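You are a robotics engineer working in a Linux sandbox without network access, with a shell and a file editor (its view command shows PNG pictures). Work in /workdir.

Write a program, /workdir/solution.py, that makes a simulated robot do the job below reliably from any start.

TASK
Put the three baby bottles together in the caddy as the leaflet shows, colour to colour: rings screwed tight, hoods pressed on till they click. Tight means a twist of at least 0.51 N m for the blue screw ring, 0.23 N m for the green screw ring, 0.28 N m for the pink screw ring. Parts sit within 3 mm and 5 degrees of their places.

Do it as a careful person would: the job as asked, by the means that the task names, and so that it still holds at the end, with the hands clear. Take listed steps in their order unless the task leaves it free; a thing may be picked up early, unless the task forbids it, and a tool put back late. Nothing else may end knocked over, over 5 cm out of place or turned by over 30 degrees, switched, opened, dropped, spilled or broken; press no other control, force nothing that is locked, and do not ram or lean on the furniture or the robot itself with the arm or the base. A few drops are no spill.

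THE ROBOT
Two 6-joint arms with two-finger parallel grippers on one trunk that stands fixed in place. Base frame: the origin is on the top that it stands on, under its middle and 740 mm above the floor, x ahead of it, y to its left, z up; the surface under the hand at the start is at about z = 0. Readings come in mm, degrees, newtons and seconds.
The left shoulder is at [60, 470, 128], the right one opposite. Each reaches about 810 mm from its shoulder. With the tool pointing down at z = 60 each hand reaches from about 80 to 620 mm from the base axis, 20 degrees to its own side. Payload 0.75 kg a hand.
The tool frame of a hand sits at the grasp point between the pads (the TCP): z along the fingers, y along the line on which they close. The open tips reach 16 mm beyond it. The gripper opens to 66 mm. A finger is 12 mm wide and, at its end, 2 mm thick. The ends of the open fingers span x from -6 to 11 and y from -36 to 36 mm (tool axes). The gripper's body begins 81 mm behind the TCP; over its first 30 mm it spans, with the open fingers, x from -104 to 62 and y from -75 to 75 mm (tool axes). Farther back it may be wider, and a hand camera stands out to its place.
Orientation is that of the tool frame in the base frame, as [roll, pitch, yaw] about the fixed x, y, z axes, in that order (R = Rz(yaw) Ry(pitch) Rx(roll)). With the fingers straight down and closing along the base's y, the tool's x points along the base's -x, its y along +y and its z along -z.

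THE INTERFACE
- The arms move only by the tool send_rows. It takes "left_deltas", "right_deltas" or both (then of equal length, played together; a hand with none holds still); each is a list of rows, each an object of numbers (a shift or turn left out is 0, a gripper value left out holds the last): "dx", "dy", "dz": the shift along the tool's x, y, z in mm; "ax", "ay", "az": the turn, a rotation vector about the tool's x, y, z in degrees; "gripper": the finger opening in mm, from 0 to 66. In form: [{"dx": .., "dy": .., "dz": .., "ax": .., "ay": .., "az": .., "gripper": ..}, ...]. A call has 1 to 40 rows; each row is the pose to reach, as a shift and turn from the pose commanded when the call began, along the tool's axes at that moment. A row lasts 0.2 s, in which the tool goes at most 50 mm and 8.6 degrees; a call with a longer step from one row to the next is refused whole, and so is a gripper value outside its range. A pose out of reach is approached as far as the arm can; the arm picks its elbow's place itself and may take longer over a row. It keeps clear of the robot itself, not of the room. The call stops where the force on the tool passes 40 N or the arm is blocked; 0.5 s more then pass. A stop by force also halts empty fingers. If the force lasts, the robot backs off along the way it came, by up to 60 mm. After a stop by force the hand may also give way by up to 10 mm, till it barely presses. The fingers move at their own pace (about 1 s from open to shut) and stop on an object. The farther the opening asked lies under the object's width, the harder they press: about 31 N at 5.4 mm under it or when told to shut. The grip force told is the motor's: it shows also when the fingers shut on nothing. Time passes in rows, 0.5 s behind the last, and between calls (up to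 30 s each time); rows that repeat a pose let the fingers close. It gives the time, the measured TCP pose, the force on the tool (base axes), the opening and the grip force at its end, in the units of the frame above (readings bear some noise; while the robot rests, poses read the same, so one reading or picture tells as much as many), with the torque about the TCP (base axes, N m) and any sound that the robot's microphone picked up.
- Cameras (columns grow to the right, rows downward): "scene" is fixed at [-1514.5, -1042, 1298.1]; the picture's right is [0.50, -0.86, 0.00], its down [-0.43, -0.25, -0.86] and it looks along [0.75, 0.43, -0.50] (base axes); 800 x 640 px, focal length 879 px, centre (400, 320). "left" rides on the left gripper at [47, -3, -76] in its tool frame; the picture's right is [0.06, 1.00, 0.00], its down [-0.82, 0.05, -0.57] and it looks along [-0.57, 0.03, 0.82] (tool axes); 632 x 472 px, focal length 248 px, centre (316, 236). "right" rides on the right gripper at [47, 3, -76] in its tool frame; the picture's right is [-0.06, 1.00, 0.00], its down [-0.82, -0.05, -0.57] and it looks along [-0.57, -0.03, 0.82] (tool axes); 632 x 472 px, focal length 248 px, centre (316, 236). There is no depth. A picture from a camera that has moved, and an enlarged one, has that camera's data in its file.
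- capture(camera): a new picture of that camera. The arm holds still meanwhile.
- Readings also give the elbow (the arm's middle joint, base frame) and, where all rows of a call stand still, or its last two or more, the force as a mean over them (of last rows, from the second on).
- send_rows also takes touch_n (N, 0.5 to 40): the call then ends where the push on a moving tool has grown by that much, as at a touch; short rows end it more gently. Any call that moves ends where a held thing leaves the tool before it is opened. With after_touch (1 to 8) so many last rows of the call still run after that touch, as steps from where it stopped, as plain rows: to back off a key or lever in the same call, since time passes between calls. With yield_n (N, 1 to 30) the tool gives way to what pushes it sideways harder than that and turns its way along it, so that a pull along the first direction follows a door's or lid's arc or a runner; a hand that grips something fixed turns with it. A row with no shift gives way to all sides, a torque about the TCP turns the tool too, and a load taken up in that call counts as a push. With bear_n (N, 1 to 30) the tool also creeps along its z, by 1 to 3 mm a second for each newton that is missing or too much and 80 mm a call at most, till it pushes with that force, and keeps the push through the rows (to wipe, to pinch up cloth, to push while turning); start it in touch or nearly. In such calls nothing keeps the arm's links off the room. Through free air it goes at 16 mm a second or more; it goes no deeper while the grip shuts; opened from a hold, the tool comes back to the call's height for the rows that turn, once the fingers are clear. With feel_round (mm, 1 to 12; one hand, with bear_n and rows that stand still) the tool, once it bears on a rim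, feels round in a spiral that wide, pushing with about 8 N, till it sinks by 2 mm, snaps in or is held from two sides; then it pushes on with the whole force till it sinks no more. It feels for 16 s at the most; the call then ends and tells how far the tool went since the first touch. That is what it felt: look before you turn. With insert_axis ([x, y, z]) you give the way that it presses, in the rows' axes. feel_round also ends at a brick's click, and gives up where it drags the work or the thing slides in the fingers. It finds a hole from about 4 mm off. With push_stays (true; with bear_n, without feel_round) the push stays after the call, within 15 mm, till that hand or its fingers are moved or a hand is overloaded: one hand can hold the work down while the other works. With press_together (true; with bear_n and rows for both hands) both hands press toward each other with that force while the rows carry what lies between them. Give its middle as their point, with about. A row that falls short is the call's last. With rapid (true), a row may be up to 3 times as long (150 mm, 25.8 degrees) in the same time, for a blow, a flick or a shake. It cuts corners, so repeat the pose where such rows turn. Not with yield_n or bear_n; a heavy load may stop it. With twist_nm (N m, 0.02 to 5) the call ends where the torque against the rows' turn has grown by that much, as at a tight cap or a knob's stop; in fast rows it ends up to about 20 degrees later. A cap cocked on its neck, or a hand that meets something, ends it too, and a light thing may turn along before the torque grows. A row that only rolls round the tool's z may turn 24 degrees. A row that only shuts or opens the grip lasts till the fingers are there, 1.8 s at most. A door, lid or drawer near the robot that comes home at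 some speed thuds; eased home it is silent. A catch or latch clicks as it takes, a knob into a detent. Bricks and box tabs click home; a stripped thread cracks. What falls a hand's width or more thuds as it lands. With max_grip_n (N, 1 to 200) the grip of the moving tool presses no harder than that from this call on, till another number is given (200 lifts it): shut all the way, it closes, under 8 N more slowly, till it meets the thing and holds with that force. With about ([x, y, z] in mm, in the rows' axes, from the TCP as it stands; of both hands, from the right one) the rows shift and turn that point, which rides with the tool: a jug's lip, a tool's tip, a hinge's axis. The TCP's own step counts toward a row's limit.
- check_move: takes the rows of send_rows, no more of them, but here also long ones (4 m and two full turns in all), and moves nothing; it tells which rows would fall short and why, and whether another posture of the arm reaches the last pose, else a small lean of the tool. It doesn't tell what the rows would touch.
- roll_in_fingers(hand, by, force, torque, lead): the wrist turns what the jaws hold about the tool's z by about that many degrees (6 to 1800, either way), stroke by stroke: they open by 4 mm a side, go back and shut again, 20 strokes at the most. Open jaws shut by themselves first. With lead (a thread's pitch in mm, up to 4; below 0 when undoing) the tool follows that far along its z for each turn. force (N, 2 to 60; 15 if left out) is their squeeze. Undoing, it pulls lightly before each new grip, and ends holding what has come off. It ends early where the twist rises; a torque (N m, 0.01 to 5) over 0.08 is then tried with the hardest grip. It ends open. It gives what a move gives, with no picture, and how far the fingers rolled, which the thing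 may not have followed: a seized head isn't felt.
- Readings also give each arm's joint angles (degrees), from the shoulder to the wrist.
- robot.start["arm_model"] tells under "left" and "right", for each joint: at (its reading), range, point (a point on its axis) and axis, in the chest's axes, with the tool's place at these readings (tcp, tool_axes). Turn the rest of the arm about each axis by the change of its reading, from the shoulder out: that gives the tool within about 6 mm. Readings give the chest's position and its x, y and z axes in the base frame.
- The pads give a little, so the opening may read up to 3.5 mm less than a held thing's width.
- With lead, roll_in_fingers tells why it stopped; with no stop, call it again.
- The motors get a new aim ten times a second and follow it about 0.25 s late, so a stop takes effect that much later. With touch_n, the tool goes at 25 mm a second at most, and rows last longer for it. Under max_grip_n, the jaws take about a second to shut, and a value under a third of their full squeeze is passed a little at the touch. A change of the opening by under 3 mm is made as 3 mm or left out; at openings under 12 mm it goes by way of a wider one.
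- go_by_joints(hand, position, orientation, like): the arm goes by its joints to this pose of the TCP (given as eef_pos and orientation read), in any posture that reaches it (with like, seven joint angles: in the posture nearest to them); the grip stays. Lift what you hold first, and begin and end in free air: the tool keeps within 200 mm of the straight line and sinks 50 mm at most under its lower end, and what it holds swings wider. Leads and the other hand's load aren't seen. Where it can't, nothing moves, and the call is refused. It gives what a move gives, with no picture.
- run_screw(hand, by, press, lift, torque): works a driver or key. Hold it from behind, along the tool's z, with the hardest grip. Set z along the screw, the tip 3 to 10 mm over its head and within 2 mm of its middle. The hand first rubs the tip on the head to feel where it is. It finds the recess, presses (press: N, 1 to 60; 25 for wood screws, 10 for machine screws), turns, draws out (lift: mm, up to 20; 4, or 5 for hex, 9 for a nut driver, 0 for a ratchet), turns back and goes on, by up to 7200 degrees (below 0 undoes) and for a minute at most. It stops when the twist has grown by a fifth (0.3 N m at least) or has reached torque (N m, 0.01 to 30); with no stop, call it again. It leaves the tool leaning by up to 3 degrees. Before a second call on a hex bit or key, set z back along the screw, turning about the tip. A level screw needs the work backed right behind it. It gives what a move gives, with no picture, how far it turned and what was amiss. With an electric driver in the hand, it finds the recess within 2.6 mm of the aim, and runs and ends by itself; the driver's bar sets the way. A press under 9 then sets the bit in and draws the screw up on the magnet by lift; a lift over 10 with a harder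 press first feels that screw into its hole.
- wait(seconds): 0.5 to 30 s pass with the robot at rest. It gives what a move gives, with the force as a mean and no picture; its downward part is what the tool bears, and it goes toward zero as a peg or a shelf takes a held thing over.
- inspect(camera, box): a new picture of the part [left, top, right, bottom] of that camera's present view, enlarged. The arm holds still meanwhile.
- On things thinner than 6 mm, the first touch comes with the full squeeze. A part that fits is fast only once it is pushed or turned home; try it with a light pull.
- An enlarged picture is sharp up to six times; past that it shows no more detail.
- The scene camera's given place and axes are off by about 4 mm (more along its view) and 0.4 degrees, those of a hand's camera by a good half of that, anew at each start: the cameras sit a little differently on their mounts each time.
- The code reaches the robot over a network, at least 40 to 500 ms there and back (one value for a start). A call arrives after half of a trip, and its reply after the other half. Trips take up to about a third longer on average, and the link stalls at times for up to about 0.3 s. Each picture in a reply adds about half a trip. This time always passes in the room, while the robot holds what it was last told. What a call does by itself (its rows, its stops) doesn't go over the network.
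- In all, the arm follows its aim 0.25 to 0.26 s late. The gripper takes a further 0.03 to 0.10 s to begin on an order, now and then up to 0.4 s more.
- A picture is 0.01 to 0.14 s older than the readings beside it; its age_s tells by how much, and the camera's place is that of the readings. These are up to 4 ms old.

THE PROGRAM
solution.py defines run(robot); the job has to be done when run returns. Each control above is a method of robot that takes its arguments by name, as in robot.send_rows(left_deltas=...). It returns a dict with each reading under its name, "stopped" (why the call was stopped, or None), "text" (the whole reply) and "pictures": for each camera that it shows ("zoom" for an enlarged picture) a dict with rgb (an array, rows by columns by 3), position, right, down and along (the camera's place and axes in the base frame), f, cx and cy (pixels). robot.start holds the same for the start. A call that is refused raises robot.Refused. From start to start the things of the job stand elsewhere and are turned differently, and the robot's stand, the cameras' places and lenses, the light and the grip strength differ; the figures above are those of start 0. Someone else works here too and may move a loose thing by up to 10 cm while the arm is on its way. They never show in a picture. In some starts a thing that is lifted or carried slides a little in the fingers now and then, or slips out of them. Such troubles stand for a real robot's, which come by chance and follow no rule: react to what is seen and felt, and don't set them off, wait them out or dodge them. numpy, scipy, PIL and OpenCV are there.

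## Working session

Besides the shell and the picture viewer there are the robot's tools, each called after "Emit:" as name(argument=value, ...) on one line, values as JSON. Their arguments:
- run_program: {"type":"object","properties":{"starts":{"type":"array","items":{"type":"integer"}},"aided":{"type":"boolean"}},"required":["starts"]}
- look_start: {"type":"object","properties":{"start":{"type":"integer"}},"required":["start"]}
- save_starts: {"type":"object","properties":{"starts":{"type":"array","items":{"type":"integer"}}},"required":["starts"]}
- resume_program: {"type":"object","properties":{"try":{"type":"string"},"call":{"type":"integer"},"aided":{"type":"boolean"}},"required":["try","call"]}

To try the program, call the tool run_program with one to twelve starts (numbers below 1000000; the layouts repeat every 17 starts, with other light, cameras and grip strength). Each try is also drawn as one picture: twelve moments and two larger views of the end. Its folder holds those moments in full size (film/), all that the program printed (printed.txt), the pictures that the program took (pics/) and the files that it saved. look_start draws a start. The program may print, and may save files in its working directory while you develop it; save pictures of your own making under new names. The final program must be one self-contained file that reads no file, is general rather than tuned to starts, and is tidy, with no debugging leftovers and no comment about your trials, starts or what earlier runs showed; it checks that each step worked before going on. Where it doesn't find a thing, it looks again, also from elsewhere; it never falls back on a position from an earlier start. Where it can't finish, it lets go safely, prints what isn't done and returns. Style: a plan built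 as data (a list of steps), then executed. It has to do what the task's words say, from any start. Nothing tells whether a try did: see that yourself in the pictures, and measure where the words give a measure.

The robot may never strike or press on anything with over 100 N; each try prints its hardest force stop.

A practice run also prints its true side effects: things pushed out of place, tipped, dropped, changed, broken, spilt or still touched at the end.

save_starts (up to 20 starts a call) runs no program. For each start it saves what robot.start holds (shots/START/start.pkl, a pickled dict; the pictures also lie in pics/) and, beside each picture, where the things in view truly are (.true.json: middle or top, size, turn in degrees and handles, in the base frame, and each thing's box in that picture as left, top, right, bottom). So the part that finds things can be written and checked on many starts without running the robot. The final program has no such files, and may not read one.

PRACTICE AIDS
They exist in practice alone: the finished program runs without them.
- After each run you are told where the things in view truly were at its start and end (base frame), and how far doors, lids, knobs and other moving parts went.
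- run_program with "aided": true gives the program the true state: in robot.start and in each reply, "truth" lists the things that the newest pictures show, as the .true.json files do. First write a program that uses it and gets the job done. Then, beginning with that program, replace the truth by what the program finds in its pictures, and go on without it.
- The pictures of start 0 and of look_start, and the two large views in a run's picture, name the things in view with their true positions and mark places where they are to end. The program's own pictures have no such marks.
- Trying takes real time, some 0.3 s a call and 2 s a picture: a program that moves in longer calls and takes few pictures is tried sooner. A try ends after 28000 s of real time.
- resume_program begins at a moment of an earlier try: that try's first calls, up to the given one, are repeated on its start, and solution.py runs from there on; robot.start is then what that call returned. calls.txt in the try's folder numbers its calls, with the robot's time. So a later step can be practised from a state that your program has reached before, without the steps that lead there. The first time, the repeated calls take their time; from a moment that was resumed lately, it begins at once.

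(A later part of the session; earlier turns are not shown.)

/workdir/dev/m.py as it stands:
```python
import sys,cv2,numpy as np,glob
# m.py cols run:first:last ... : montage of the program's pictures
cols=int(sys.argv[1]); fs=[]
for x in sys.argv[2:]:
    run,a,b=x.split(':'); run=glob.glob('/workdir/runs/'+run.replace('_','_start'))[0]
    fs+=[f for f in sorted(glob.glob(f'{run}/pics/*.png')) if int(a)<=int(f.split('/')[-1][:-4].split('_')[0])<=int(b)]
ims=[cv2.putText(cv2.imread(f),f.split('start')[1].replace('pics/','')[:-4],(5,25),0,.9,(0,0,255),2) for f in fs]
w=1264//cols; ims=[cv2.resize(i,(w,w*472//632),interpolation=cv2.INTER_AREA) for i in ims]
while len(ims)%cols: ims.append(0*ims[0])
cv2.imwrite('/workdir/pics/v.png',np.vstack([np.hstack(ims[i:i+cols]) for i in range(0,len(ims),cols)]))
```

```bash
cd /workdir; sed -n 1,37p src/f_job.py; sed -n 303,770p src/f_job.py; cat src/g_plan.py
```

```text
# ---------------------------------------------------------------- grasps

PINCH = np.array([2.5, 0.0, 8.0])       # the middle of the pads, in the tool frame
TIPS = np.array([3.0, 0.0, 16.0])
LOWEST_PINCH = 13.0                     # any lower, and the tips would meet the table
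YAWS = np.arange(0.0, 360, 10)
LEANS = range(-40, 51, 10)
BACK = 65.0                             # how far from a part the hand stops to look at it

Handling = namedtuple("Handling", [
    "pinch",        # the height at which the part is pinched
    "squeeze",      # how hard (N)
    "gaps",         # the openings which show that it is held
    "soft",         # the opening under which it is dented
    "lean",         # the handiest lean of the fingers
    "steepest",     # the greatest lean at which the camera places it surely enough
    "seat",         # its height above the bottle's foot when it is in place
    "entry",        # how far above that place the fit gets close
    "drop",         # how far above that place it is let go
    "righting",     # the tilts at which it may be set down to stand it up
    "rubs",         # the radii at which it is rubbed round where it catches on a rim
    "proof"])       # the share of its outline that shows it to be on a stack
HANDLING = {
    "bottle": Handling(68, 200, (44, 53), 40, 20, 50, 0, 24, 0, (0, 8), (1.5, 2.5, 3.5), 0.48),
    "teat": Handling(18.5, 12, (13, 23), 25, -20, 10, 103, 3, 0, (0, 25), (1.5, 2.5, 3.5), 0.67),
    "ring": Handling(14, 200, (39, 51), 38, 0, 50, 101, 8, 0, (35,), (1.5, 2.5, 3.5), 0.58),
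    # Let go on the ring's edge, a hood slips into place; pushed there, it would wedge.
    "hood": Handling(14, 200, (37, 53), 49.3, 10, 50, 99, 12, 11, (0, 20), (), 0.58),
}
THREAD_LEAD, THREAD_DEPTH = 4.0, 6.0
# The arm and lean that turn a ring, a stroke's first and last yaw, and the final twist's yaw and way.
Screwing = namedtuple("Screwing", "arm lean first last yaw way")
CUP_PLAY = 11.0                         # how far a bottle leans before it jams in its cup
CADDY_SHIFT, CADDY_TURN = 33.0, 18.0    # how far the caddy may be slid, well short of being out of place

class Job:
    def __init__(self, robot):
        self.robot = robot
        self.arms = [Arm(robot, "left"), Arm(robot, "right")]
        self.room = Room(self.arms)
        self.planner = Planner(self.room)
        self.stacks = {}        # for each colour its cup and what stands in it, from the bottom up
        self.lowered = None, None   # the part that was last lowered onto a stack, and that stack
        self.berth = None           # where the cups are to be slid to
        self.busy = self.arms[0]
        self.overviews = []

    def loose(self):
        return self.room.standing(*sum(self.stacks.values(), []))

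    def park(self, arm):
        posture = view_posture(arm, VIEWS[-1])
        if norm(arm.q - posture) > 5:
            self.busy = arm
            self.room.travel(arm, posture)

    def go(self, arm, posture):
        self.park(self.room.other(arm))
        self.busy = arm
        self.room.travel(arm, posture)

    # -- looking

    def capture(self, arm):
        return Picture(arm, self.robot.capture(camera=arm.name)["pictures"][arm.name])

    def look_around(self):
        """Survey the table; each further attempt adds pictures from other places."""
        change = len(self.overviews) / (2 * len(VIEWS)) * np.array([-7, -15, 10, 20, 0])
        for arm in sorted(self.arms, key=lambda arm: -arm.q[0]):
            for view in VIEWS:
                with suppress(Trouble):
                    self.go(arm, view_posture(arm, view + change))
                self.overviews.append(self.capture(arm))
        survey(self.room, self.overviews)
        self.stacks = {t.colour: [t] for t in self.room.things if t.kind == "cup"}
        if len(self.room.things) < len(SECTIONS) * len(COLOURS):
            raise Trouble("not all of the parts are in sight")
        self.overviews.clear()

    def look(self, arm):
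        """Take a picture, and note any loose part in it that is no longer where it was."""
        picture = self.capture(arm)
        picture.classify()
        picture.held = [arm.in_hand.moved(*picture.tool)] if arm.load else []
        self.notice_caddy(picture)
        for thing in self.loose():
            others = self.room.standing(thing) + picture.held
            if not thing.lost and norm(thing.middle - picture.eye) < 350 and picture.share_seen([thing], others) > 0.8:
                thing.lost = picture.fit([thing], others, give=(4, 4, 3)).support < 0.35
            if thing.lost:
                self.notice(picture, thing, others)
        return picture

    def notice_caddy(self, picture):
        """Look for the caddy, with all that stands in it, around its last place."""
        things = sum(self.stacks.values(), [])
        if any(thing.lost for thing in things):
            fits = [picture.fit([t.moved([x, y, 0]) for t in things], self.loose() + picture.held,
                                give=(10, 10, 0.5), sway=(0.2, 0.2, 5))
                    for x, y in product(range(-105, 106, 35), repeat=2) if np.hypot(x, y) < 120]
            best = max(fits, key=lambda fit: fit.support * (fit.seen > 0.5))
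            if best.support > 0.55 and best.seen > 0.5:
                for stack in self.stacks.values():
                    self.shift(stack, best.things[things.index(stack[0])])

    @staticmethod
    def notice(picture, thing, others):
        """Look for a lost part on the table, in any of the ways in which it can rest there."""
        shapes = [(thing.kind, tilt, yaw) for tilt in RESTS[thing.kind]
                  for yaw in (range(0, 360, 20) if tilt % 180 else [0])]
        fits = [fit for fit in picture.sightings(thing.colour, shapes, others) if fit.support > 0.65]
        if fits:
            found = max(fits, key=lambda fit: fit.support - norm(fit.thing.base - thing.base) / 2000).thing
            tilt = min(RESTS[thing.kind], key=lambda tilt: abs(tilt - found.tilt))
            thing.put(resting(thing.kind, thing.colour, found.middle, tilt, bearing(found.axis)))

    def slanting_pictures(self, stack, kind):
        """Pictures from three sides of where a kind of part sits in a stack."""
        point, misses = stack[0].at(60 if kind == "bottle" else 100), 0
        sides = [other[0].base for other in self.stacks.values() if other is not stack]
        for _ in range(3):
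            self.go(*self.planner.viewpoint(self.busy, point, 185, (20, 30), sides))
            picture = self.look(self.busy)
            sides.append(picture.eye)
            try:
                self.locate(picture, stack)
            except Trouble:
                misses += 1
                if misses == 3:
                    raise
            else:
                yield picture

    def examine(self, thing, stack):
        """Look for a lost part on top of a stack, where it may sit askew."""
        poses = lambda: list(askew(self.seat(thing, stack)))
        thing.base, thing.axis = poses()[0].base, UP
        fits = [[picture.fit([pose], self.room.standing(thing), give=(1, 1, 1), sway=(2, 2, 2)) for pose in poses()]
                for picture in self.slanting_pictures(stack, thing.kind)]
        support = np.mean([[fit.support for fit in row] for row in fits], 0)
        if thing.lost and support.max() > HANDLING[thing.kind].proof:
            thing.put(poses()[support.argmax()])
            thing.under = list(stack)

    def search(self, thing):
        """Look for a lost part: on the stack that it was lowered onto, around its last place, then all over."""
        if thing is self.lowered[0] and thing in self.loose():
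            self.examine(*self.lowered)
            if not thing.lost:
                return
        arms, eyes = sorted(self.arms, key=lambda arm: norm(arm.pose()[0] - thing.base)), []
        for arm in arms:
            for distance in (270, 340):
                with suppress(Trouble):
                    point = np.r_[thing.middle[:2], 40]
                    self.go(*self.planner.viewpoint(arm, point, distance, (-10, 0, 10), eyes))
                    eyes.append(self.look(self.busy).eye)
                if not thing.lost:
                    return
        for arm in arms:
            for view in VIEWS:
                with suppress(Trouble):
                    self.go(arm, view_posture(arm, view))
                    self.look(arm)
                if not thing.lost:
                    return
        print(f"the {thing} is nowhere to be seen")
        thing.lost = False

    def find_lost(self):
        for thing in self.room.standing():
            if thing.lost:
                self.search(thing)

    def locate(self, picture, things):
        """Set the place of a part or a stack by a picture."""
        fit = picture.fit(things, self.room.standing(*things) + picture.held, give=(6, 6, 1.5), sway=(0.2, 0.2, 5))
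        if not fit.good:
            things[0].lost = True
            self.notice_caddy(picture)
            raise Trouble(f"the {things[0]} is not where it was")
        self.shift(things, fit.thing)

    @staticmethod
    def shift(things, found):
        """Slide things over the table until the first is where it was found."""
        shift = (found.base - things[0].base) * [1, 1, 0]
        for thing in things:
            thing.base, thing.lost = thing.base + shift, False
        if 20 < things[0].tilt < 160:
            things[0].axis = found.axis

    def see_load(self, arm, picture):
        """Measure how the part sits in the fingers: as it was gripped, slid down, or swung round."""
        def fit(slid, swung, mm):
            guess = arm.in_hand.moved(0, spin(1, swung), PINCH).moved(*picture.tool).moved(-slid * UP)
            found = picture.fit([guess], give=(mm, 0.4, mm), sway=(0.7, 1.5 * mm, 0.7), frame=picture.tool[1])
            found.worth = found.support - 0.06 * (slid > 0) - 0.01 * slid - 0.25 * (mm > 1)
            return found

        arm.in_hand.dent = np.array([0, max(1 - arm.gap / HANDLING[arm.load.kind].soft, 0), 0])
        fits = [fit(slid, 0, 0.7) for slid in (0, 2.5, 5, 7.5, 10)]
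        if max(found.support for found in fits) < 0.6:
            fits += [fit(0, swung, 4) for swung in (0, -12, 12, -25, 25, -45, 45)]
        best = max(fits, key=lambda found: found.worth + found.good)
        if not best.good:
            raise Trouble(f"the {arm.load} is not seen in the fingers")
        arm.in_hand, picture.held = in_tool(best.thing, *picture.tool), [best.thing]

    def check_top(self, stack):
        """By slanting pictures: whether the top part of a stack sits in its place."""
        top = stack[-1]
        for picture in self.slanting_pictures(stack, top.kind):
            fit = picture.fit([top], self.room.standing(top), give=(1, 1, 4), sway=(3, 3, 0))
            off = fit.thing.middle - top.middle
            if fit.support > HANDLING[top.kind].proof and fit.thing.tilt < 6 and norm(off[:2]) < 3 and -5 < off[2] < 3:
                return True
        return False

    # -- picking and placing

    def seat(self, thing, stack):
        return Thing(thing.kind, thing.colour, [*stack[-1].base[:2], PLATE_TOP + HANDLING[thing.kind].seat])

    def pick(self, arm, thing, lean):
        yaw = self.planner.best_yaw(arm, self.planner.pick_ease(arm, thing, lean), grasp(thing, YAWS, lean))
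        self.go(arm, arm.solve(*backed(*grasp(thing, yaw, lean), BACK)))
        for distance, leeway in ((35, 15), (8, 5)):
            before = thing.moved(0)
            self.locate(self.look(arm), [thing, *thing.under])
            if norm(thing.base - before.base) > leeway or angle_between(thing.axis, before.axis) > 20:
                raise Trouble(f"the {thing} has moved")
            p, R = grasp(thing, yaw, lean)
            arm.line(*backed(p, R, (p - arm.pose()[0]) @ R[:, 2] - 8))
            arm.line(*backed(p, R, distance))
        arm.settle(p, R, 1.2, 1.5)
        pose = arm.pose()
        arm.grip(0, HANDLING[thing.kind].squeeze)
        self.check_hold(arm, thing)
        arm.load, arm.lean, held = thing, lean, in_tool(thing, *pose)
        arm.in_hand = held.moved([0, -held.at(HANDLING[thing.kind].pinch)[1], 0])
        arm.line(p + 35 * UP, R, 10)

    def check_hold(self, arm, thing):
        low, high = HANDLING[thing.kind].gaps
        if not low < arm.gap < high:
            thing.lost = True
            raise Trouble(f"the {thing} is not in the fingers")

    def poses_at(self, arm, goal, under, yaw=None):
        """The yaw with which to put the load down, and the tool's poses at its goal and over it."""
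        if yaw is None:
            ease = self.planner.place_ease(arm, arm.load, goal, under, arm.lean, arm.in_hand)
            yaw = self.planner.best_yaw(arm, ease, place_poses(goal, under, arm.in_hand, YAWS, arm.lean)[1])
        return yaw, *place_poses(goal, under, arm.in_hand, yaw, arm.lean)

    def place(self, arm, stack):
        """Put the load on top of a stack."""
        thing, handling = arm.load, HANDLING[arm.load.kind]
        for _ in range(4):
            before, axis = self.seat(thing, stack), arm.in_hand.axis
            yaw, _, over = self.poses_at(arm, before, stack)
            self.go(arm, self.planner.peeking(arm, before, stack, *over))
            self.check_hold(arm, thing)
            picture = self.look(arm)
            self.see_load(arm, picture)
            self.locate(picture, stack)
            goal = self.seat(thing, stack)
            if norm(goal.base - before.base) > 10 or angle_between(axis, arm.in_hand.axis) > 10:
                continue
            _, (p, R), over = self.poses_at(arm, goal, stack, yaw)
            self.lowered = thing, stack
            arm.line(*over)
            arm.settle(over[0] - 12 * UP, R, 2, 4)
            arm.settle(p + (handling.entry + 7) * UP, R, 0.8, 3)
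            if self.set_down(arm, p + handling.drop * UP, R, list(handling.rubs)):
                if thing.kind == "teat":    # its plug is too short for the height to tell that it is in
                    self.rub(arm, p, R, 3)
                return self.let_go(arm, goal)
            arm.line(*over)
        raise Trouble(f"the {thing} does not go into its place")

    def lay_down(self, arm, stand):
        """Put the load on the table, to be picked up anew."""
        thing = arm.load
        yaw, _, over = self.poses_at(arm, stand, [])
        self.go(arm, arm.solve(*over))
        with suppress(Trouble):
            self.see_load(arm, self.look(arm))
        _, down, over = self.poses_at(arm, stand, [], yaw)
        arm.line(*over)
        self.set_down(arm, *down, [])
        self.let_go(arm, stand)
        thing.lost = True

    def set_down(self, arm, p, R, radii):
        """Lower the load; where it catches on a rim, rub it round at these radii until it slips in."""
        for _ in range(20):
            high = arm.pose()[0][2] - p[2]
            step = min(high + 3, 9)
            arm.bear(arm.straight(p + (high - step) * UP, R, 4))
            now = arm.pose()[0][2] - p[2]
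            if now < 0 or now < 2.5 and step < 9:
                return True
            if high - now < 0.4 * step:
                if not radii:
                    break
                self.rub(arm, p + now * UP, R, radii.pop(0))
        return False

    @staticmethod
    def rub(arm, p, R, radius):
        circle = radius * heading(np.arange(0, 361, 30))
        arm.bear(arm.solve(p + np.vstack([circle, 0 * UP]), R), -6 * UP)

    def let_go(self, arm, place):
        arm.grip(OPEN)
        arm.load.put(place)
        arm.load = arm.in_hand = None
        arm.line(*backed(*arm.pose(), 45))

    def put(self, kind, colour):
        """Add a part to the stack of its colour."""
        stack = self.stacks[colour]
        if stack[-1].kind != kind:
            self.fetch(kind, stack)
        self.find_lost()
        if not self.check_top(stack):
            stack.pop().lost = True
            raise Trouble(f"the {kind} does not sit in its place")

    def fetch(self, kind, stack):
        """Take a part to the top of a stack, by way of other places on the table if need be."""
        for _ in range(5):
            self.find_lost()
            thing = min((t for t in self.loose() if t.kind == kind and t.colour in (stack[0].colour, "cream")),
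                        key=lambda t: norm(t.base - stack[0].base))
            goal, grasps = self.seat(thing, stack), self.planner.grasps(thing)
            carry = self.planner.carry(thing, grasps, goal, stack) if thing.tilt < 60 else None
            if carry:
                break
            stand, (arm, lean) = self.planner.relay(thing, grasps, goal, stack)
            self.pick(arm, thing, lean)
            self.lay_down(arm, stand)
        else:
            raise Trouble(f"the {thing} cannot be brought to stand")
        arm, lean = carry
        self.pick(arm, thing, lean)
        self.place(arm, stack)
        stack.append(thing)

    def recover(self):
        """After trouble: get the hand clear and empty."""
        arm = self.busy
        if arm.load:
            try:
                arm.grip(0, HANDLING[arm.load.kind].squeeze)
                self.check_hold(arm, arm.load)
            except Trouble:
                arm.load.put(arm.in_hand.moved(*arm.pose()))
                arm.load.lost = True
                arm.load = arm.in_hand = None
        if not arm.load:
            arm.relax()
            arm.grip(OPEN)
        p, R = arm.pose()
        if p[2] < 200:
            with suppress(Trouble):
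                arm.line(*((p + 45 * UP, R) if arm.load else backed(p, R, 50)))
        if arm.load:
            for spot in self.planner.free_spots(arm.load, p):
                for tilt in RESTS[arm.load.kind]:
                    stand = resting(arm.load.kind, arm.load.colour, spot, tilt)
                    if self.planner.place_ease(arm, arm.load, stand, [], arm.lean, arm.in_hand).max() > CRAMPED:
                        return self.lay_down(arm, stand)
            raise Trouble(f"there is no place to put the {arm.load} down")

    # -- making room

    def make_room(self):
        """Where the hands would be too cramped to screw a ring tight, slide the caddy a little."""
        self.find_lost()
        cups = [stack[0] for stack in self.stacks.values()]
        if self.planner.setbacks > 4 or not self.berth and self.planner.freedom(cups) > 0.1:
            return
        berth = self.berth or self.planner.berth(cups)
        for thing in self.planner.in_the_way(cups, berth):
            stand, (arm, lean) = self.planner.aside(thing, berth)
            self.pick(arm, thing, lean)
            self.lay_down(arm, stand)
            self.find_lost()
        arm, yaw, lean = self.planner.dragging(cups, berth)
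        self.go(arm, arm.solve(*backed(*wall_grasp(cups, yaw, lean), BACK)))
        self.locate(self.look(arm), cups[1:] + cups[:1])
        if self.planner.in_the_way(cups, berth) or norm(cups[1].base - berth[1].base) > CADDY_SHIFT + 10:
            raise Trouble("something has moved")
        self.berth = berth
        arm.line(*backed(*wall_grasp(cups, yaw, lean), 20))
        arm.settle(*wall_grasp(cups, yaw, lean), 2, 1.5)
        arm.grip(0)
        for cup in cups:
            cup.lost = True
        arm.line(*wall_grasp(berth, yaw, lean), 6)
        arm.grip(OPEN)
        for cup, place in zip(cups, berth):
            cup.base = place.base
        arm.line(*backed(*arm.pose(), BACK))
        self.find_lost()
        if max(norm(cup.base - place.base) for cup, place in zip(cups, berth)) > 7:
            raise Trouble("the caddy has not followed the hand")

    # -- screwing a ring tight

    def take_ring(self, ring, how, yaw):
        how.arm.settle(*ring_grasp(ring, yaw, how.lean), 1.5, 1.5)
        how.arm.grip(0)
        self.check_hold(how.arm, ring)
        how.arm.relax()

    def run_down(self, ring, how):
        """Turn the ring down its thread, pressing so that the bottle doesn't turn along."""
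        arm, floor = how.arm, PLATE_TOP + HANDLING["ring"].seat - THREAD_DEPTH
        left = 360 * (ring.base[2] - floor) / THREAD_LEAD + 130
        while left > 0:
            self.take_ring(ring, how, how.first)
            by = min(left, how.first - how.last)
            path = arm.solve(*wrenched(arm.pose(), ring, UP, 0, sweep(0, by)))
            arm.bear([path[0], *path], -18 * UP)
            arm.relax()
            arm.grip(OPEN - 4)
            left -= by
            ring.base[2] = max(floor, ring.base[2] - by * THREAD_LEAD / 360)
            arm.follow(arm.solve(*ring_grasp(ring, sweep(how.first - by, how.first if left else how.yaw), how.lean)))

    def wrench(self, ring, how, harder):
        """Tilt the bottle until it jams in its cup, and twist the ring; tell whether it got tight."""
        arm, doubt = how.arm, 0.1 + 0.002 * abs(how.lean)     # the joints' friction shows in the torque
        wanted = max(1.3 - 0.1 * self.planner.setbacks, 1) * TIGHT_NM[ring.colour] + doubt
        self.take_ring(ring, how, how.yaw)
        start, twist, torque = arm.pose(), 0.0, 0.0
        held = lambda tilt, twist: arm.solve(*wrenched(start, ring, how.way, tilt, twist))
        turned = lambda: arm.pose()[1] @ start[1].T
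        with suppress(Trouble):
            arm.bear([arm.q] * 2, -15 * UP)
            while torque < wanted and twist < 19:
                arm.bear([held(jamming_tilt(ring), twist)] * 2, (5 + harder) * how.way - (20 + 2 * harder) * UP)
                before, torque = torque, max(torque, arm.torque @ turned() @ UP)
                if twist and torque < before + 0.07 and norm(arm.force) < 31:     # the bottle slips
                    harder = min(harder + 1, 5)
                twist += np.clip((wanted - torque) / 0.07, 2, 4)
        twist = -turn_of(turned())[2]
        arm.bear([held(5, twist), held(0, twist), held(0, twist)], -12 * UP)
        arm.relax()
        arm.grip(OPEN - 4)
        return torque >= wanted

    def tighten(self, kind, colour):
        self.find_lost()
        stack = self.stacks[colour]
        ring, middle = stack[-1], self.stacks["green"][0].base
        row = unit(self.stacks["pink"][0].base - middle)
        inward = [way for way in (row, -row) if way @ (ring.base - middle) < CUP_PITCH / 2]
        how = self.planner.screwing(stack, inward)
        arm, before = how.arm, lambda distance: backed(*ring_grasp(ring, how.first, how.lean), distance)
        self.go(arm, arm.solve(*before(BACK)))
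        self.locate(self.look(arm), stack)
        arm.line(*before(BACK - 10))
        arm.line(*before(8))
        self.run_down(ring, how)
        proofs = 1 if abs(how.lean) <= 10 else 2    # a leaning hand feels the twist less surely
        for stroke in range(proofs + 2):
            if proofs:
                proofs -= self.wrench(ring, how, stroke)
        arm.line(*backed(*arm.pose(), 45))
        if not self.check_top(stack) or proofs:
            raise Trouble(f"the {ring} is not tight")

    # -- pressing a hood on

    def press(self, kind, colour):
        """Press on the top of a stack with shut fingers, harder and harder, until it clicks."""
        self.find_lost()
        stack = self.stacks[colour]
        if self.planner.setbacks and not stack[-1].clicked:
            self.put(kind, colour)
        arm, yaw, lean = self.planner.pressing(stack)
        hood, above = stack[-1], lambda height: poking(stack[-1], yaw, lean, height)
        self.go(arm, arm.solve(*above(40)))
        self.locate(self.look(arm), stack)
        arm.grip(0, 10)
        arm.settle(*above(10), 1.5, 3)
        for force in range(10, 47, 6):
            try:
                arm.bear([arm.solve(*above(0))] * 2, -force * UP)
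            finally:
                hood.clicked |= "snap" in arm.heard
            if hood.clicked:
                break
        arm.line(*above(30))
        arm.grip(OPEN)
        if not (self.check_top(stack) and hood.clicked):
            raise Trouble(f"the {hood} has not clicked on")


# ---------------------------------------------------------------- the plan

PLAN = ([("look_around",), ("make_room",)]
        + [("put", "bottle", colour) for colour in COLOURS]
        + [("put", "teat", colour) for colour in COLOURS]
        + [(action, "ring", colour) for colour in COLOURS for action in ("put", "tighten")]
        + [(action, "hood", colour) for colour in COLOURS for action in ("put", "press")])
ATTEMPTS = 8


def carry_out(job, action, *arguments):
    """Try a step until it has worked; after each failure the hand is got clear and empty."""
    troubles = Trouble, ValueError, job.robot.Refused
    for job.planner.setbacks in range(ATTEMPTS):
        try:
            getattr(job, action)(*arguments)
            return True
        except troubles as trouble:
            print(f"{' '.join((action, *arguments))}: {trouble}")
        for _ in range(3):
            with suppress(*troubles):
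                job.recover()
                break
    return False


def run(robot):
    job, steps = Job(robot), list(PLAN)
    while steps and carry_out(job, *steps[0]):
        steps.pop(0)
    for arm in (job.busy, job.room.other(job.busy)):
        with suppress(Trouble, robot.Refused):
            job.park(arm)
    print("not done: " + ", ".join(map(" ".join, steps)) if steps else "all three bottles are put together")
```

```bash
cd /workdir; d=$(ls -d runs/068_start265*); ls $d; cat $d/printed.txt | head -40; wc -l $d/calls.txt; sed -n 285,360p $d/calls.txt | cut -c1-200
```

```text
calls.txt
film
film.png
pics
printed.txt
solution.py
put teat blue: the teat is not in the fingers
put teat pink: no hand can take the teat to its place
put teat pink: no hand can take the teat to its place
put ring blue: the blue cup is not where it was
put ring blue: min() iterable argument is empty
put ring blue: min() iterable argument is empty
put ring blue: min() iterable argument is empty
put ring blue: min() iterable argument is empty
put ring blue: min() iterable argument is empty
put ring blue: min() iterable argument is empty
put ring blue: min() iterable argument is empty
not done: put ring blue, tighten ring blue, put ring green, tighten ring green, put ring pink, tighten ring pink, put hood blue, press hood blue, put hood green, press hood green, put hood pink, press hood pink
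457 runs/068_start265/calls.txt
285 522.7 s send_rows
286 524.0 s send_rows
287 525.8 s send_rows
288 527.1 s send_rows
289 528.8 s send_rows
290 530.5 s send_rows
291 534.5 s send_rows
292 536.4 s send_rows
293 540.3 s send_rows
294 542.1 s send_rows
295 546.0 s send_rows
296 547.7 s send_rows
297 549.7 s send_rows
298 550.8 s check_move
299 553.3 s send_rows
300 553.8 s capture
301 556.3 s send_rows
302 557.7 s send_rows
303 559.4 s send_rows
304 560.9 s send_rows
305 562.2 s send_rows
306 563.9 s send_rows
307 565.6 s send_rows
308 569.7 s send_rows
309 571.2 s send_rows
310 575.1 s send_rows
311 576.8 s send_rows
312 580.8 s send_rows
313 582.3 s send_rows
314 584.4 s send_rows
315 585.5 s check_move
316 587.8 s send_rows
317 588.3 s capture
318 598.1 s send_rows
319 600.1 s send_rows
320 600.7 s check_move
321 603.5 s send_rows
322 604.7 s send_rows
323 606.6 s send_rows
324 607.9 s go_by_joints
325 608.3 s check_move
326 610.2 s send_rows
327 611.4 s send_rows
328 613.0 s send_rows
329 614.4 s go_by_joints
330 614.9 s check_move
331 616.7 s send_rows
332 617.9 s go_by_joints
333 618.3 s check_move
334 623.2 s send_rows
335 623.6 s capture
336 636.3 s check_move
337 639.4 s send_rows
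338 639.9 s capture
339 650.4 s check_move
340 655.1 s send_rows
341 655.6 s check_move
342 659.2 s send_rows
343 659.7 s capture
344 670.7 s check_move
345 673.6 s send_rows
346 674.0 s capture
347 683.1 s check_move
348 688.2 s send_rows
349 689.3 s send_rows
350 689.7 s check_move
351 693.5 s send_rows
352 693.9 s capture
353 703.2 s send_rows
354 703.6 s check_move
355 706.3 s send_rows
356 707.4 s send_rows
357 709.1 s send_rows
358 710.2 s go_by_joints
359 710.6 s check_move
360 712.4 s send_rows
```

```bash
cd /workdir; d=$(ls -d runs/068_start265*); ls $d/pics | grep png | awk -F_ '$1>=225 && $1<=401' | tr '\n' ' '; python3 dev/m.py 3 068_265:225:346
```

```text
230_left.png 246_left.png 253_left.png 257_left.png 260_left.png 263_left.png 268_left.png 272_left.png 275_left.png 278_left.png 282_left.png 286_left.png 289_left.png 300_left.png 312_left.png 315_left.png 318_left.png 327_left.png 345_left.png 363_left.png 382_left.png 385_left.png 391_right.png 394_right.png 401_left.png 
```

View /workdir/pics/v.png

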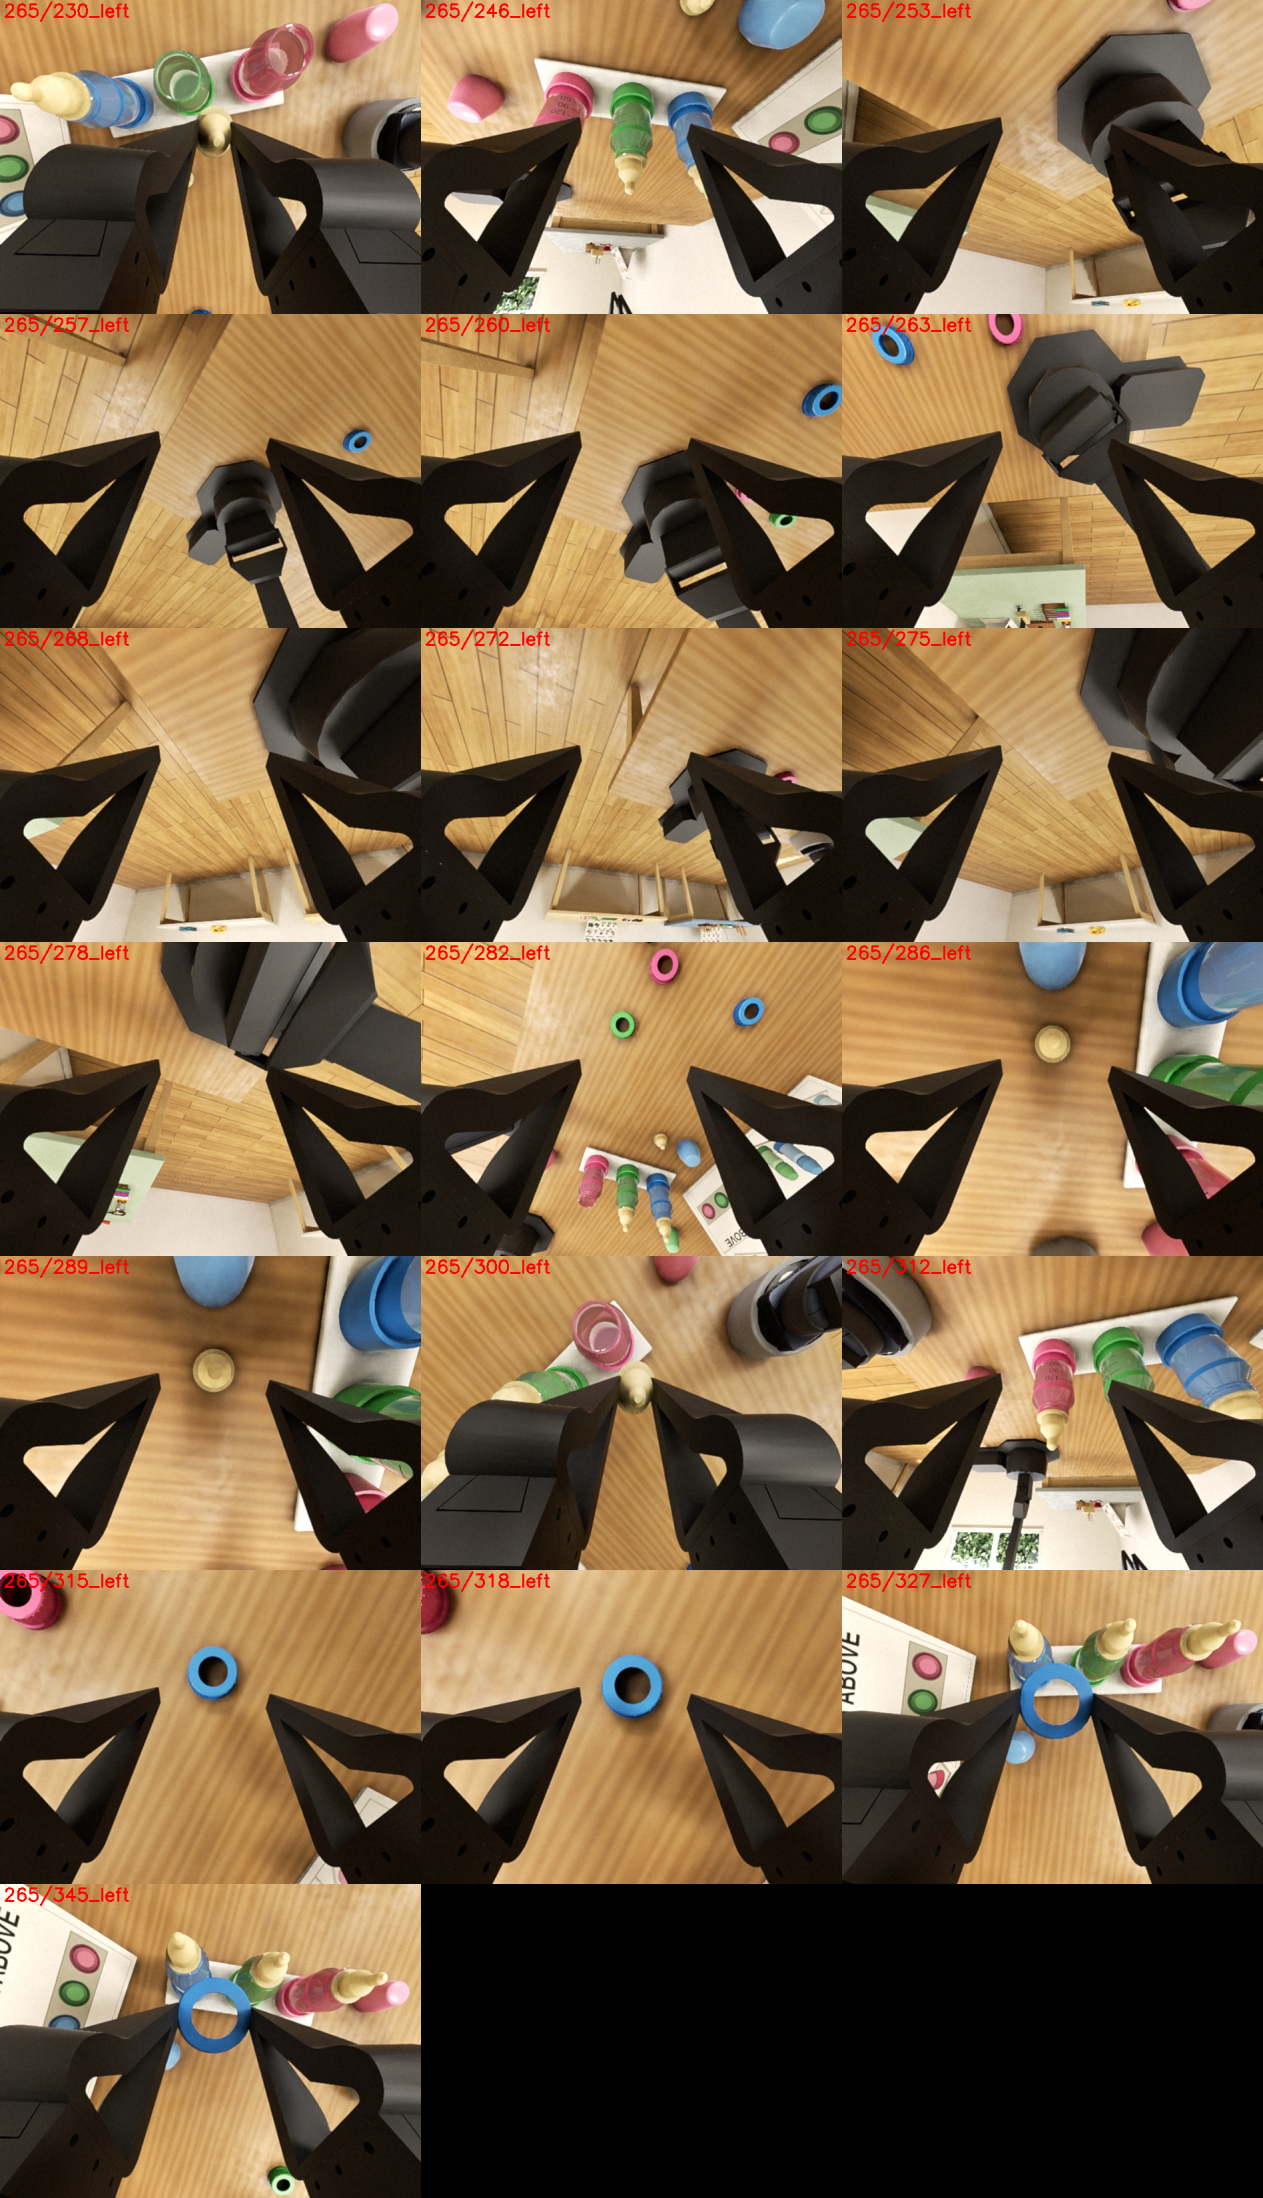

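```bash
cd /workdir; python3 dev/m.py 2 068_265:327:385; d=$(ls -d runs/068_start265*); awk 'NR>=266 && NR<=316' $d/calls.txt | tr '\n' ';'
```

```text
266 487.4 s check_move;267 492.5 s send_rows;268 494.6 s send_rows;269 495.0 s capture;270 495.9 s check_move;271 499.3 s send_rows;272 499.7 s capture;273 501.4 s send_rows;274 503.0 s send_rows;275 503.4 s capture;276 505.0 s send_rows;277 506.6 s send_rows;278 507.9 s send_rows;279 510.0 s send_rows;280 512.0 s send_rows;281 512.8 s check_move;282 517.7 s send_rows;283 519.7 s send_rows;284 520.1 s capture;285 522.7 s send_rows;286 524.0 s send_rows;287 525.8 s send_rows;288 527.1 s send_rows;289 528.8 s send_rows;290 530.5 s send_rows;291 534.5 s send_rows;292 536.4 s send_rows;293 540.3 s send_rows;294 542.1 s send_rows;295 546.0 s send_rows;296 547.7 s send_rows;297 549.7 s send_rows;298 550.8 s check_move;299 553.3 s send_rows;300 553.8 s capture;301 556.3 s send_rows;302 557.7 s send_rows;303 559.4 s send_rows;304 560.9 s send_rows;305 562.2 s send_rows;306 563.9 s send_rows;307 565.6 s send_rows;308 569.7 s send_rows;309 571.2 s send_rows;310 575.1 s send_rows;311 576.8 s send_rows;312 580.8 s send_rows;313 582.3 s send_rows;314 584.4 s send_rows;315 585.5 s check_move;316 587.8 s send_rows;
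```

View /workdir/pics/v.png

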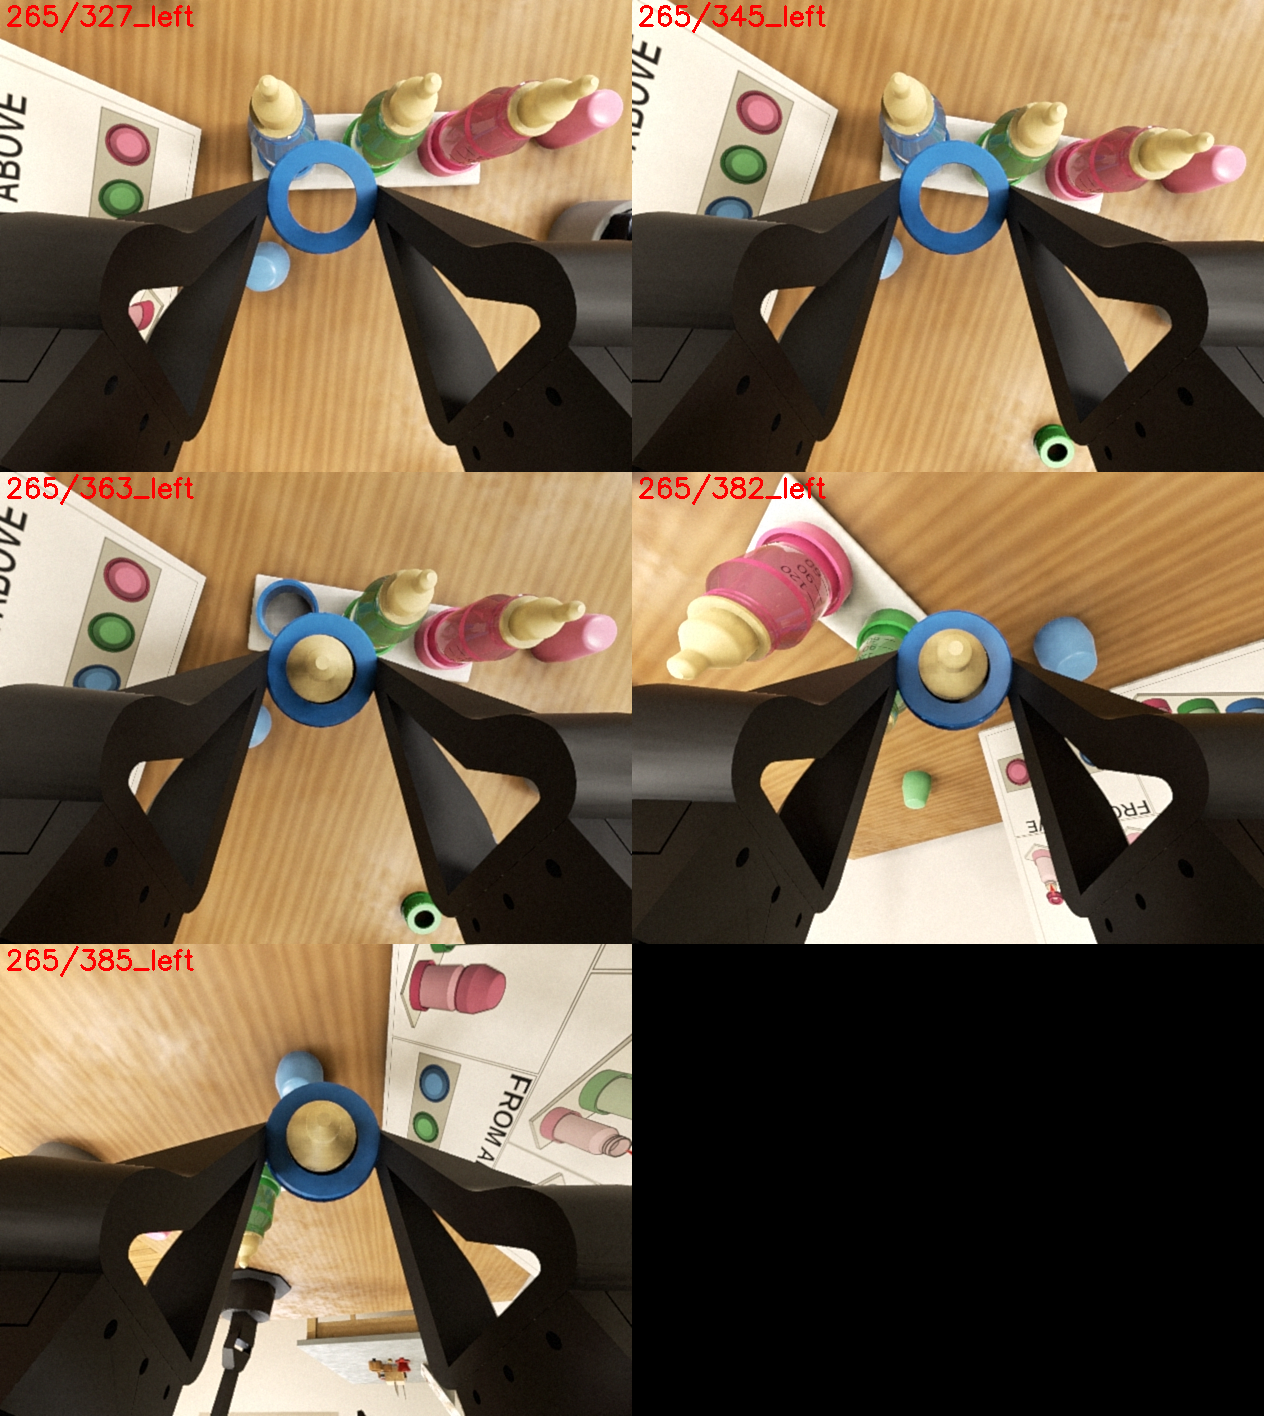

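```bash
cd /workdir; cat dev/t37.py; python3 dev/t37.py ring 50 | tail -70
```

```text
import re,glob,sys,numpy as np
# per placement: lean, hand, reach, number of downs, true offset at first contact, check_top support
num=lambda s:[float(x) for x in re.findall(r'-?\d+\.?\d*',s)]
kind=sys.argv[1]
for f in sorted(glob.glob('/workdir/runs/0[456]*/printed.txt')):
    if int(f.split('/')[-2][:3])<int(sys.argv[2]): continue
    txt=open(f).read()
    for sec in txt.split('== ')[1:]:
        head=sec.split('\n')[0]
        if f"put ['{kind}'" not in head: continue
        pk=re.findall(r'picked \w* ?'+kind+r' (\w+) lean (-?\d+) gap ([\d.]+)',sec)
        if not pk: continue
        lines=sec.split('\n'); last=max(i for i,l in enumerate(lines) if 'picked' in l)
        L=lines[last:]
        loc=[l for l in L if 'locate' in l]; dn=[l for l in L if ' down ' in l]; ct=[l for l in L if 'check_top' in l]; pl=[l for l in L if 'placed' in l]
        if not loc or not dn or '|' not in dn[0] or '?' in dn[0]+loc[0]: continue
        T=np.array(num(loc[0].split('|')[1])[:3]); H=num(dn[0].split('|')[1])
        sh=np.array([60,470 if pk[-1][0]=='left' else -470]); v=T[:2]-sh; r=np.hypot(*v); u=v/r
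        d=np.array(H[:2])-T[:2]
        print(f.split('/')[-2],head.split()[3][1:-2],pk[-1],f'reach {r:.0f} downs {len(dn)} off rad {d@u:.1f} tan {np.cross(u,d):.1f} tilt {H[4]:.0f}', 'end',pl[-1].split('|')[1][-8:] if pl else '', 'ct',[num(c.split('sup')[1])[0] for c in ct])
050_start136 blue ('left', '0', '42.8') reach 346 downs 2 off rad 0.9 tan -0.4 tilt 1 end 0 tilt 0 ct [0.89]
050_start136 green ('left', '10', '42.0') reach 423 downs 3 off rad 0.7 tan -1.2 tilt 1 end 0 tilt 0 ct [0.89]
050_start136 pink ('left', '-10', '42.8') reach 493 downs 2 off rad 1.0 tan -0.2 tilt 1 end 0 tilt 0 ct [0.9]
050_start137 blue ('right', '0', '42.0') reach 430 downs 2 off rad 0.0 tan 0.0 tilt 1 end 0 tilt 0 ct [0.89]
050_start137 green ('right', '50', '42.3') reach 497 downs 2 off rad -0.7 tan -2.1 tilt 0 end 0 tilt 0 ct [0.94]
050_start137 pink ('left', '-30', '46.2') reach 622 downs 3 off rad 0.0 tan 0.0 tilt 1 end 0 tilt 0 ct [0.82]
050_start138 blue ('left', '10', '42.1') reach 500 downs 3 off rad 1.4 tan 0.3 tilt 1 end 0 tilt 0 ct [0.88]
050_start138 green ('left', '-20', '42.0') reach 574 downs 3 off rad 2.7 tan 0.8 tilt 1 end 0 tilt 0 ct [0.9]
050_start138 pink ('right', '-20', '39.4') reach 440 downs 4 off rad 0.8 tan 0.6 tilt 10 end 0 tilt 0 ct [0.89]
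050_start140 blue ('left', '-20', '43.1') reach 603 downs 6 off rad -0.1 tan -2.2 tilt 1 end 0 tilt 0 ct [0.88]
050_start140 green ('left', '0', '42.6') reach 521 downs 3 off rad -0.5 tan -0.9 tilt 1 end 0 tilt 0 ct [0.95]
050_start140 pink ('left', '0', '43.0') reach 434 downs 3 off rad 2.5 tan 1.9 tilt 2 end 0 tilt 0 ct [0.86]
050_start142 blue ('left', '-20', '42.5') reach 425 downs 3 off rad 0.9 tan -1.1 tilt 0 end 0 tilt 0 ct [0.84]
050_start142 green ('left', '0', '42.8') reach 466 downs 2 off rad -1.3 tan -0.7 tilt 2 end 0 tilt 0 ct [0.94]
050_start142 pink ('left', '0', '42.5') reach 513 downs 3 off rad -0.4 tan -0.9 tilt 2 end 0 tilt 0 ct [0.82]
050_start148 blue ('right', '-10', '42.1') reach 516 downs 3 off rad -2.5 tan -1.7 tilt 1 end 0 tilt 0 ct [0.84]
050_start148 green ('left', '-10', '46.2') reach 544 downs 2 off rad -2.6 tan -1.1 tilt 1 end 0 tilt 0 ct [0.96]
050_start148 pink ('left', '-10', '43.0') reach 507 downs 2 off rad 3.2 tan 0.2 tilt 0 end 0 tilt 0 ct [0.91]
051_start141 blue ('left', '-30', '46.2') reach 437 downs 3 off rad -0.6 tan -0.8 tilt 0 end 0 tilt 0 ct [0.83]
051_start141 green ('left', '0', '42.3') reach 504 downs 2 off rad 1.2 tan -1.9 tilt 1 end 0 tilt 0 ct [0.85]
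051_start141 pink ('left', '-20', '42.0') reach 572 downs 3 off rad 1.8 tan -0.9 tilt 0 end 0 tilt 0 ct [0.88]
051_start143 blue ('left', '-20', '44.4') reach 580 downs 3 off rad 0.9 tan 1.8 tilt 1 end 0 tilt 0 ct [0.88]
051_start143 green ('right', '-10', '42.7') reach 422 downs 2 off rad -0.4 tan -2.8 tilt 1 end 0 tilt 0 ct [0.9]
051_start143 pink ('left', '50', '46.3') reach 728 downs 4 off rad -3.4 tan 2.3 tilt 1 end 0 tilt 0 ct [0.94]
051_start146 blue ('left', '-30', '46.0') reach 629 downs 3 off rad 1.4 tan 0.4 tilt 1 end 0 tilt 0 ct [0.91]
051_start146 green ('left', '20', '43.0') reach 600 downs 5 off rad -1.5 tan 1.6 tilt 1 end 0 tilt 0 ct [0.89]
051_start146 pink ('left', '-20', '46.0') reach 582 downs 2 off rad -0.2 tan -1.0 tilt 1 end 0 tilt 0 ct [0.9]
051_start159 blue ('left', '30', '46.4') reach 428 downs 3 off rad 1.7 tan -2.2 tilt 0 end 0 tilt 0 ct [0.9]
051_start159 green ('left', '0', '42.0') reach 467 downs 3 off rad -1.3 tan -0.7 tilt 1 end 0 tilt 0 ct [0.93]
051_start159 pink ('left', '0', '42.6') reach 512 downs 3 off rad 0.4 tan 0.9 tilt 1 end 0 tilt 0 ct [0.81]
055_start151 blue ('right', '0', '42.6') reach 480 downs 2 off rad -0.8 tan 0.6 tilt 1 end 0 tilt 0 ct [0.79]
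055_start151 green ('right', '-10', '42.4') reach 465 downs 2 off rad 0.5 tan -2.2 tilt 1 end 0 tilt 0 ct [0.89]
055_start151 pink ('right', '-40', '44.2') reach 466 downs 2 off rad 0.5 tan -0.9 tilt 2 end 0 tilt 0 ct [0.92]
058_start162 blue ('left', '-130', '46.4') reach 407 downs 3 off rad 0.6 tan -0.8 tilt 100 end tilt 102 ct []
063_start125 blue ('left', '-10', '43.2') reach 409 downs 3 off rad 0.4 tan 2.0 tilt 0 end 0 tilt 0 ct [0.87]
063_start125 green ('left', '0', '43.2') reach 472 downs 2 off rad -1.3 tan -0.6 tilt 2 end 0 tilt 0 ct [0.85]
063_start125 pink ('left', '-10', '42.0') reach 541 downs 2 off rad 0.0 tan 0.0 tilt 0 end 0 tilt 0 ct [0.82]
063_start127 blue ('left', '-30', '46.0') reach 568 downs 3 off rad 0.8 tan -1.2 tilt 1 end 0 tilt 0 ct [0.94]
063_start127 green ('left', '-10', '42.9') reach 530 downs 2 off rad 0.0 tan 0.0 tilt 2 end 0 tilt 0 ct [0.96]
063_start127 pink ('left', '0', '42.6') reach 507 downs 2 off rad 0.9 tan 1.8 tilt 0 end 0 tilt 0 ct [0.94]
063_start132 blue ('left', '0', '42.9') reach 382 downs 2 off rad -1.0 tan 0.3 tilt 1 end 0 tilt 0 ct [0.9]
063_start132 green ('left', '0', '42.9') reach 454 downs 2 off rad -0.4 tan -0.9 tilt 3 end 0 tilt 0 ct [0.87]
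063_start132 pink ('left', '0', '42.7') reach 530 downs 2 off rad 0.0 tan 0.0 tilt 1 end 0 tilt 0 ct [0.9]
063_start212 blue ('left', '-30', '46.2') reach 562 downs 2 off rad -1.2 tan -0.8 tilt 2 end 0 tilt 0 ct [0.9]
063_start212 green ('left', '-10', '42.9') reach 529 downs 2 off rad 0.3 tan 1.0 tilt 1 end 0 tilt 0 ct [0.95]
063_start212 pink ('left', '0', '42.6') reach 508 downs 3 off rad 1.8 tan 1.3 tilt 0 end 0 tilt 0 ct [0.92]
063_start217 blue ('left', '0', '42.8') reach 377 downs 2 off rad 0.0 tan 0.0 tilt 1 end 0 tilt 0 ct [0.92]
063_start217 green ('left', '0', '42.8') reach 454 downs 2 off rad 0.0 tan 0.0 tilt 1 end 0 tilt 0 ct [0.83]
063_start217 pink ('left', '0', '42.5') reach 531 downs 3 off rad 0.9 tan 1.8 tilt 1 end 0 tilt 0 ct [0.97]
063_start227 blue ('left', '-10', '43.2') reach 406 downs 2 off rad -1.2 tan -0.7 tilt 0 end 0 tilt 0 ct [0.88]
063_start227 green ('left', '0', '42.9') reach 473 downs 2 off rad 0.9 tan -0.4 tilt 1 end 0 tilt 0 ct [0.8]
063_start227 pink ('left', '-10', '43.2') reach 545 downs 2 off rad -1.3 tan -0.5 tilt 1 end 0 tilt 0 ct [0.81]/workdir/dev/t37.py:20: DeprecationWarning: Arrays of 2-dimensional vectors are deprecated. Use arrays of 3-dimensional vectors instead. (deprecated in NumPy 2.0)
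  print(f.split('/')[-2],head.split()[3][1:-2],pk[-1],f'reach {r:.0f} downs {len(dn)} off rad {d@u:.1f} tan {np.cross(u,d):.1f} tilt {H[4]:.0f}', 'end',pl[-1].split('|')[1][-8:] if pl else '', 'ct',[num(c.split('sup')[1])[0] for c in ct])
```

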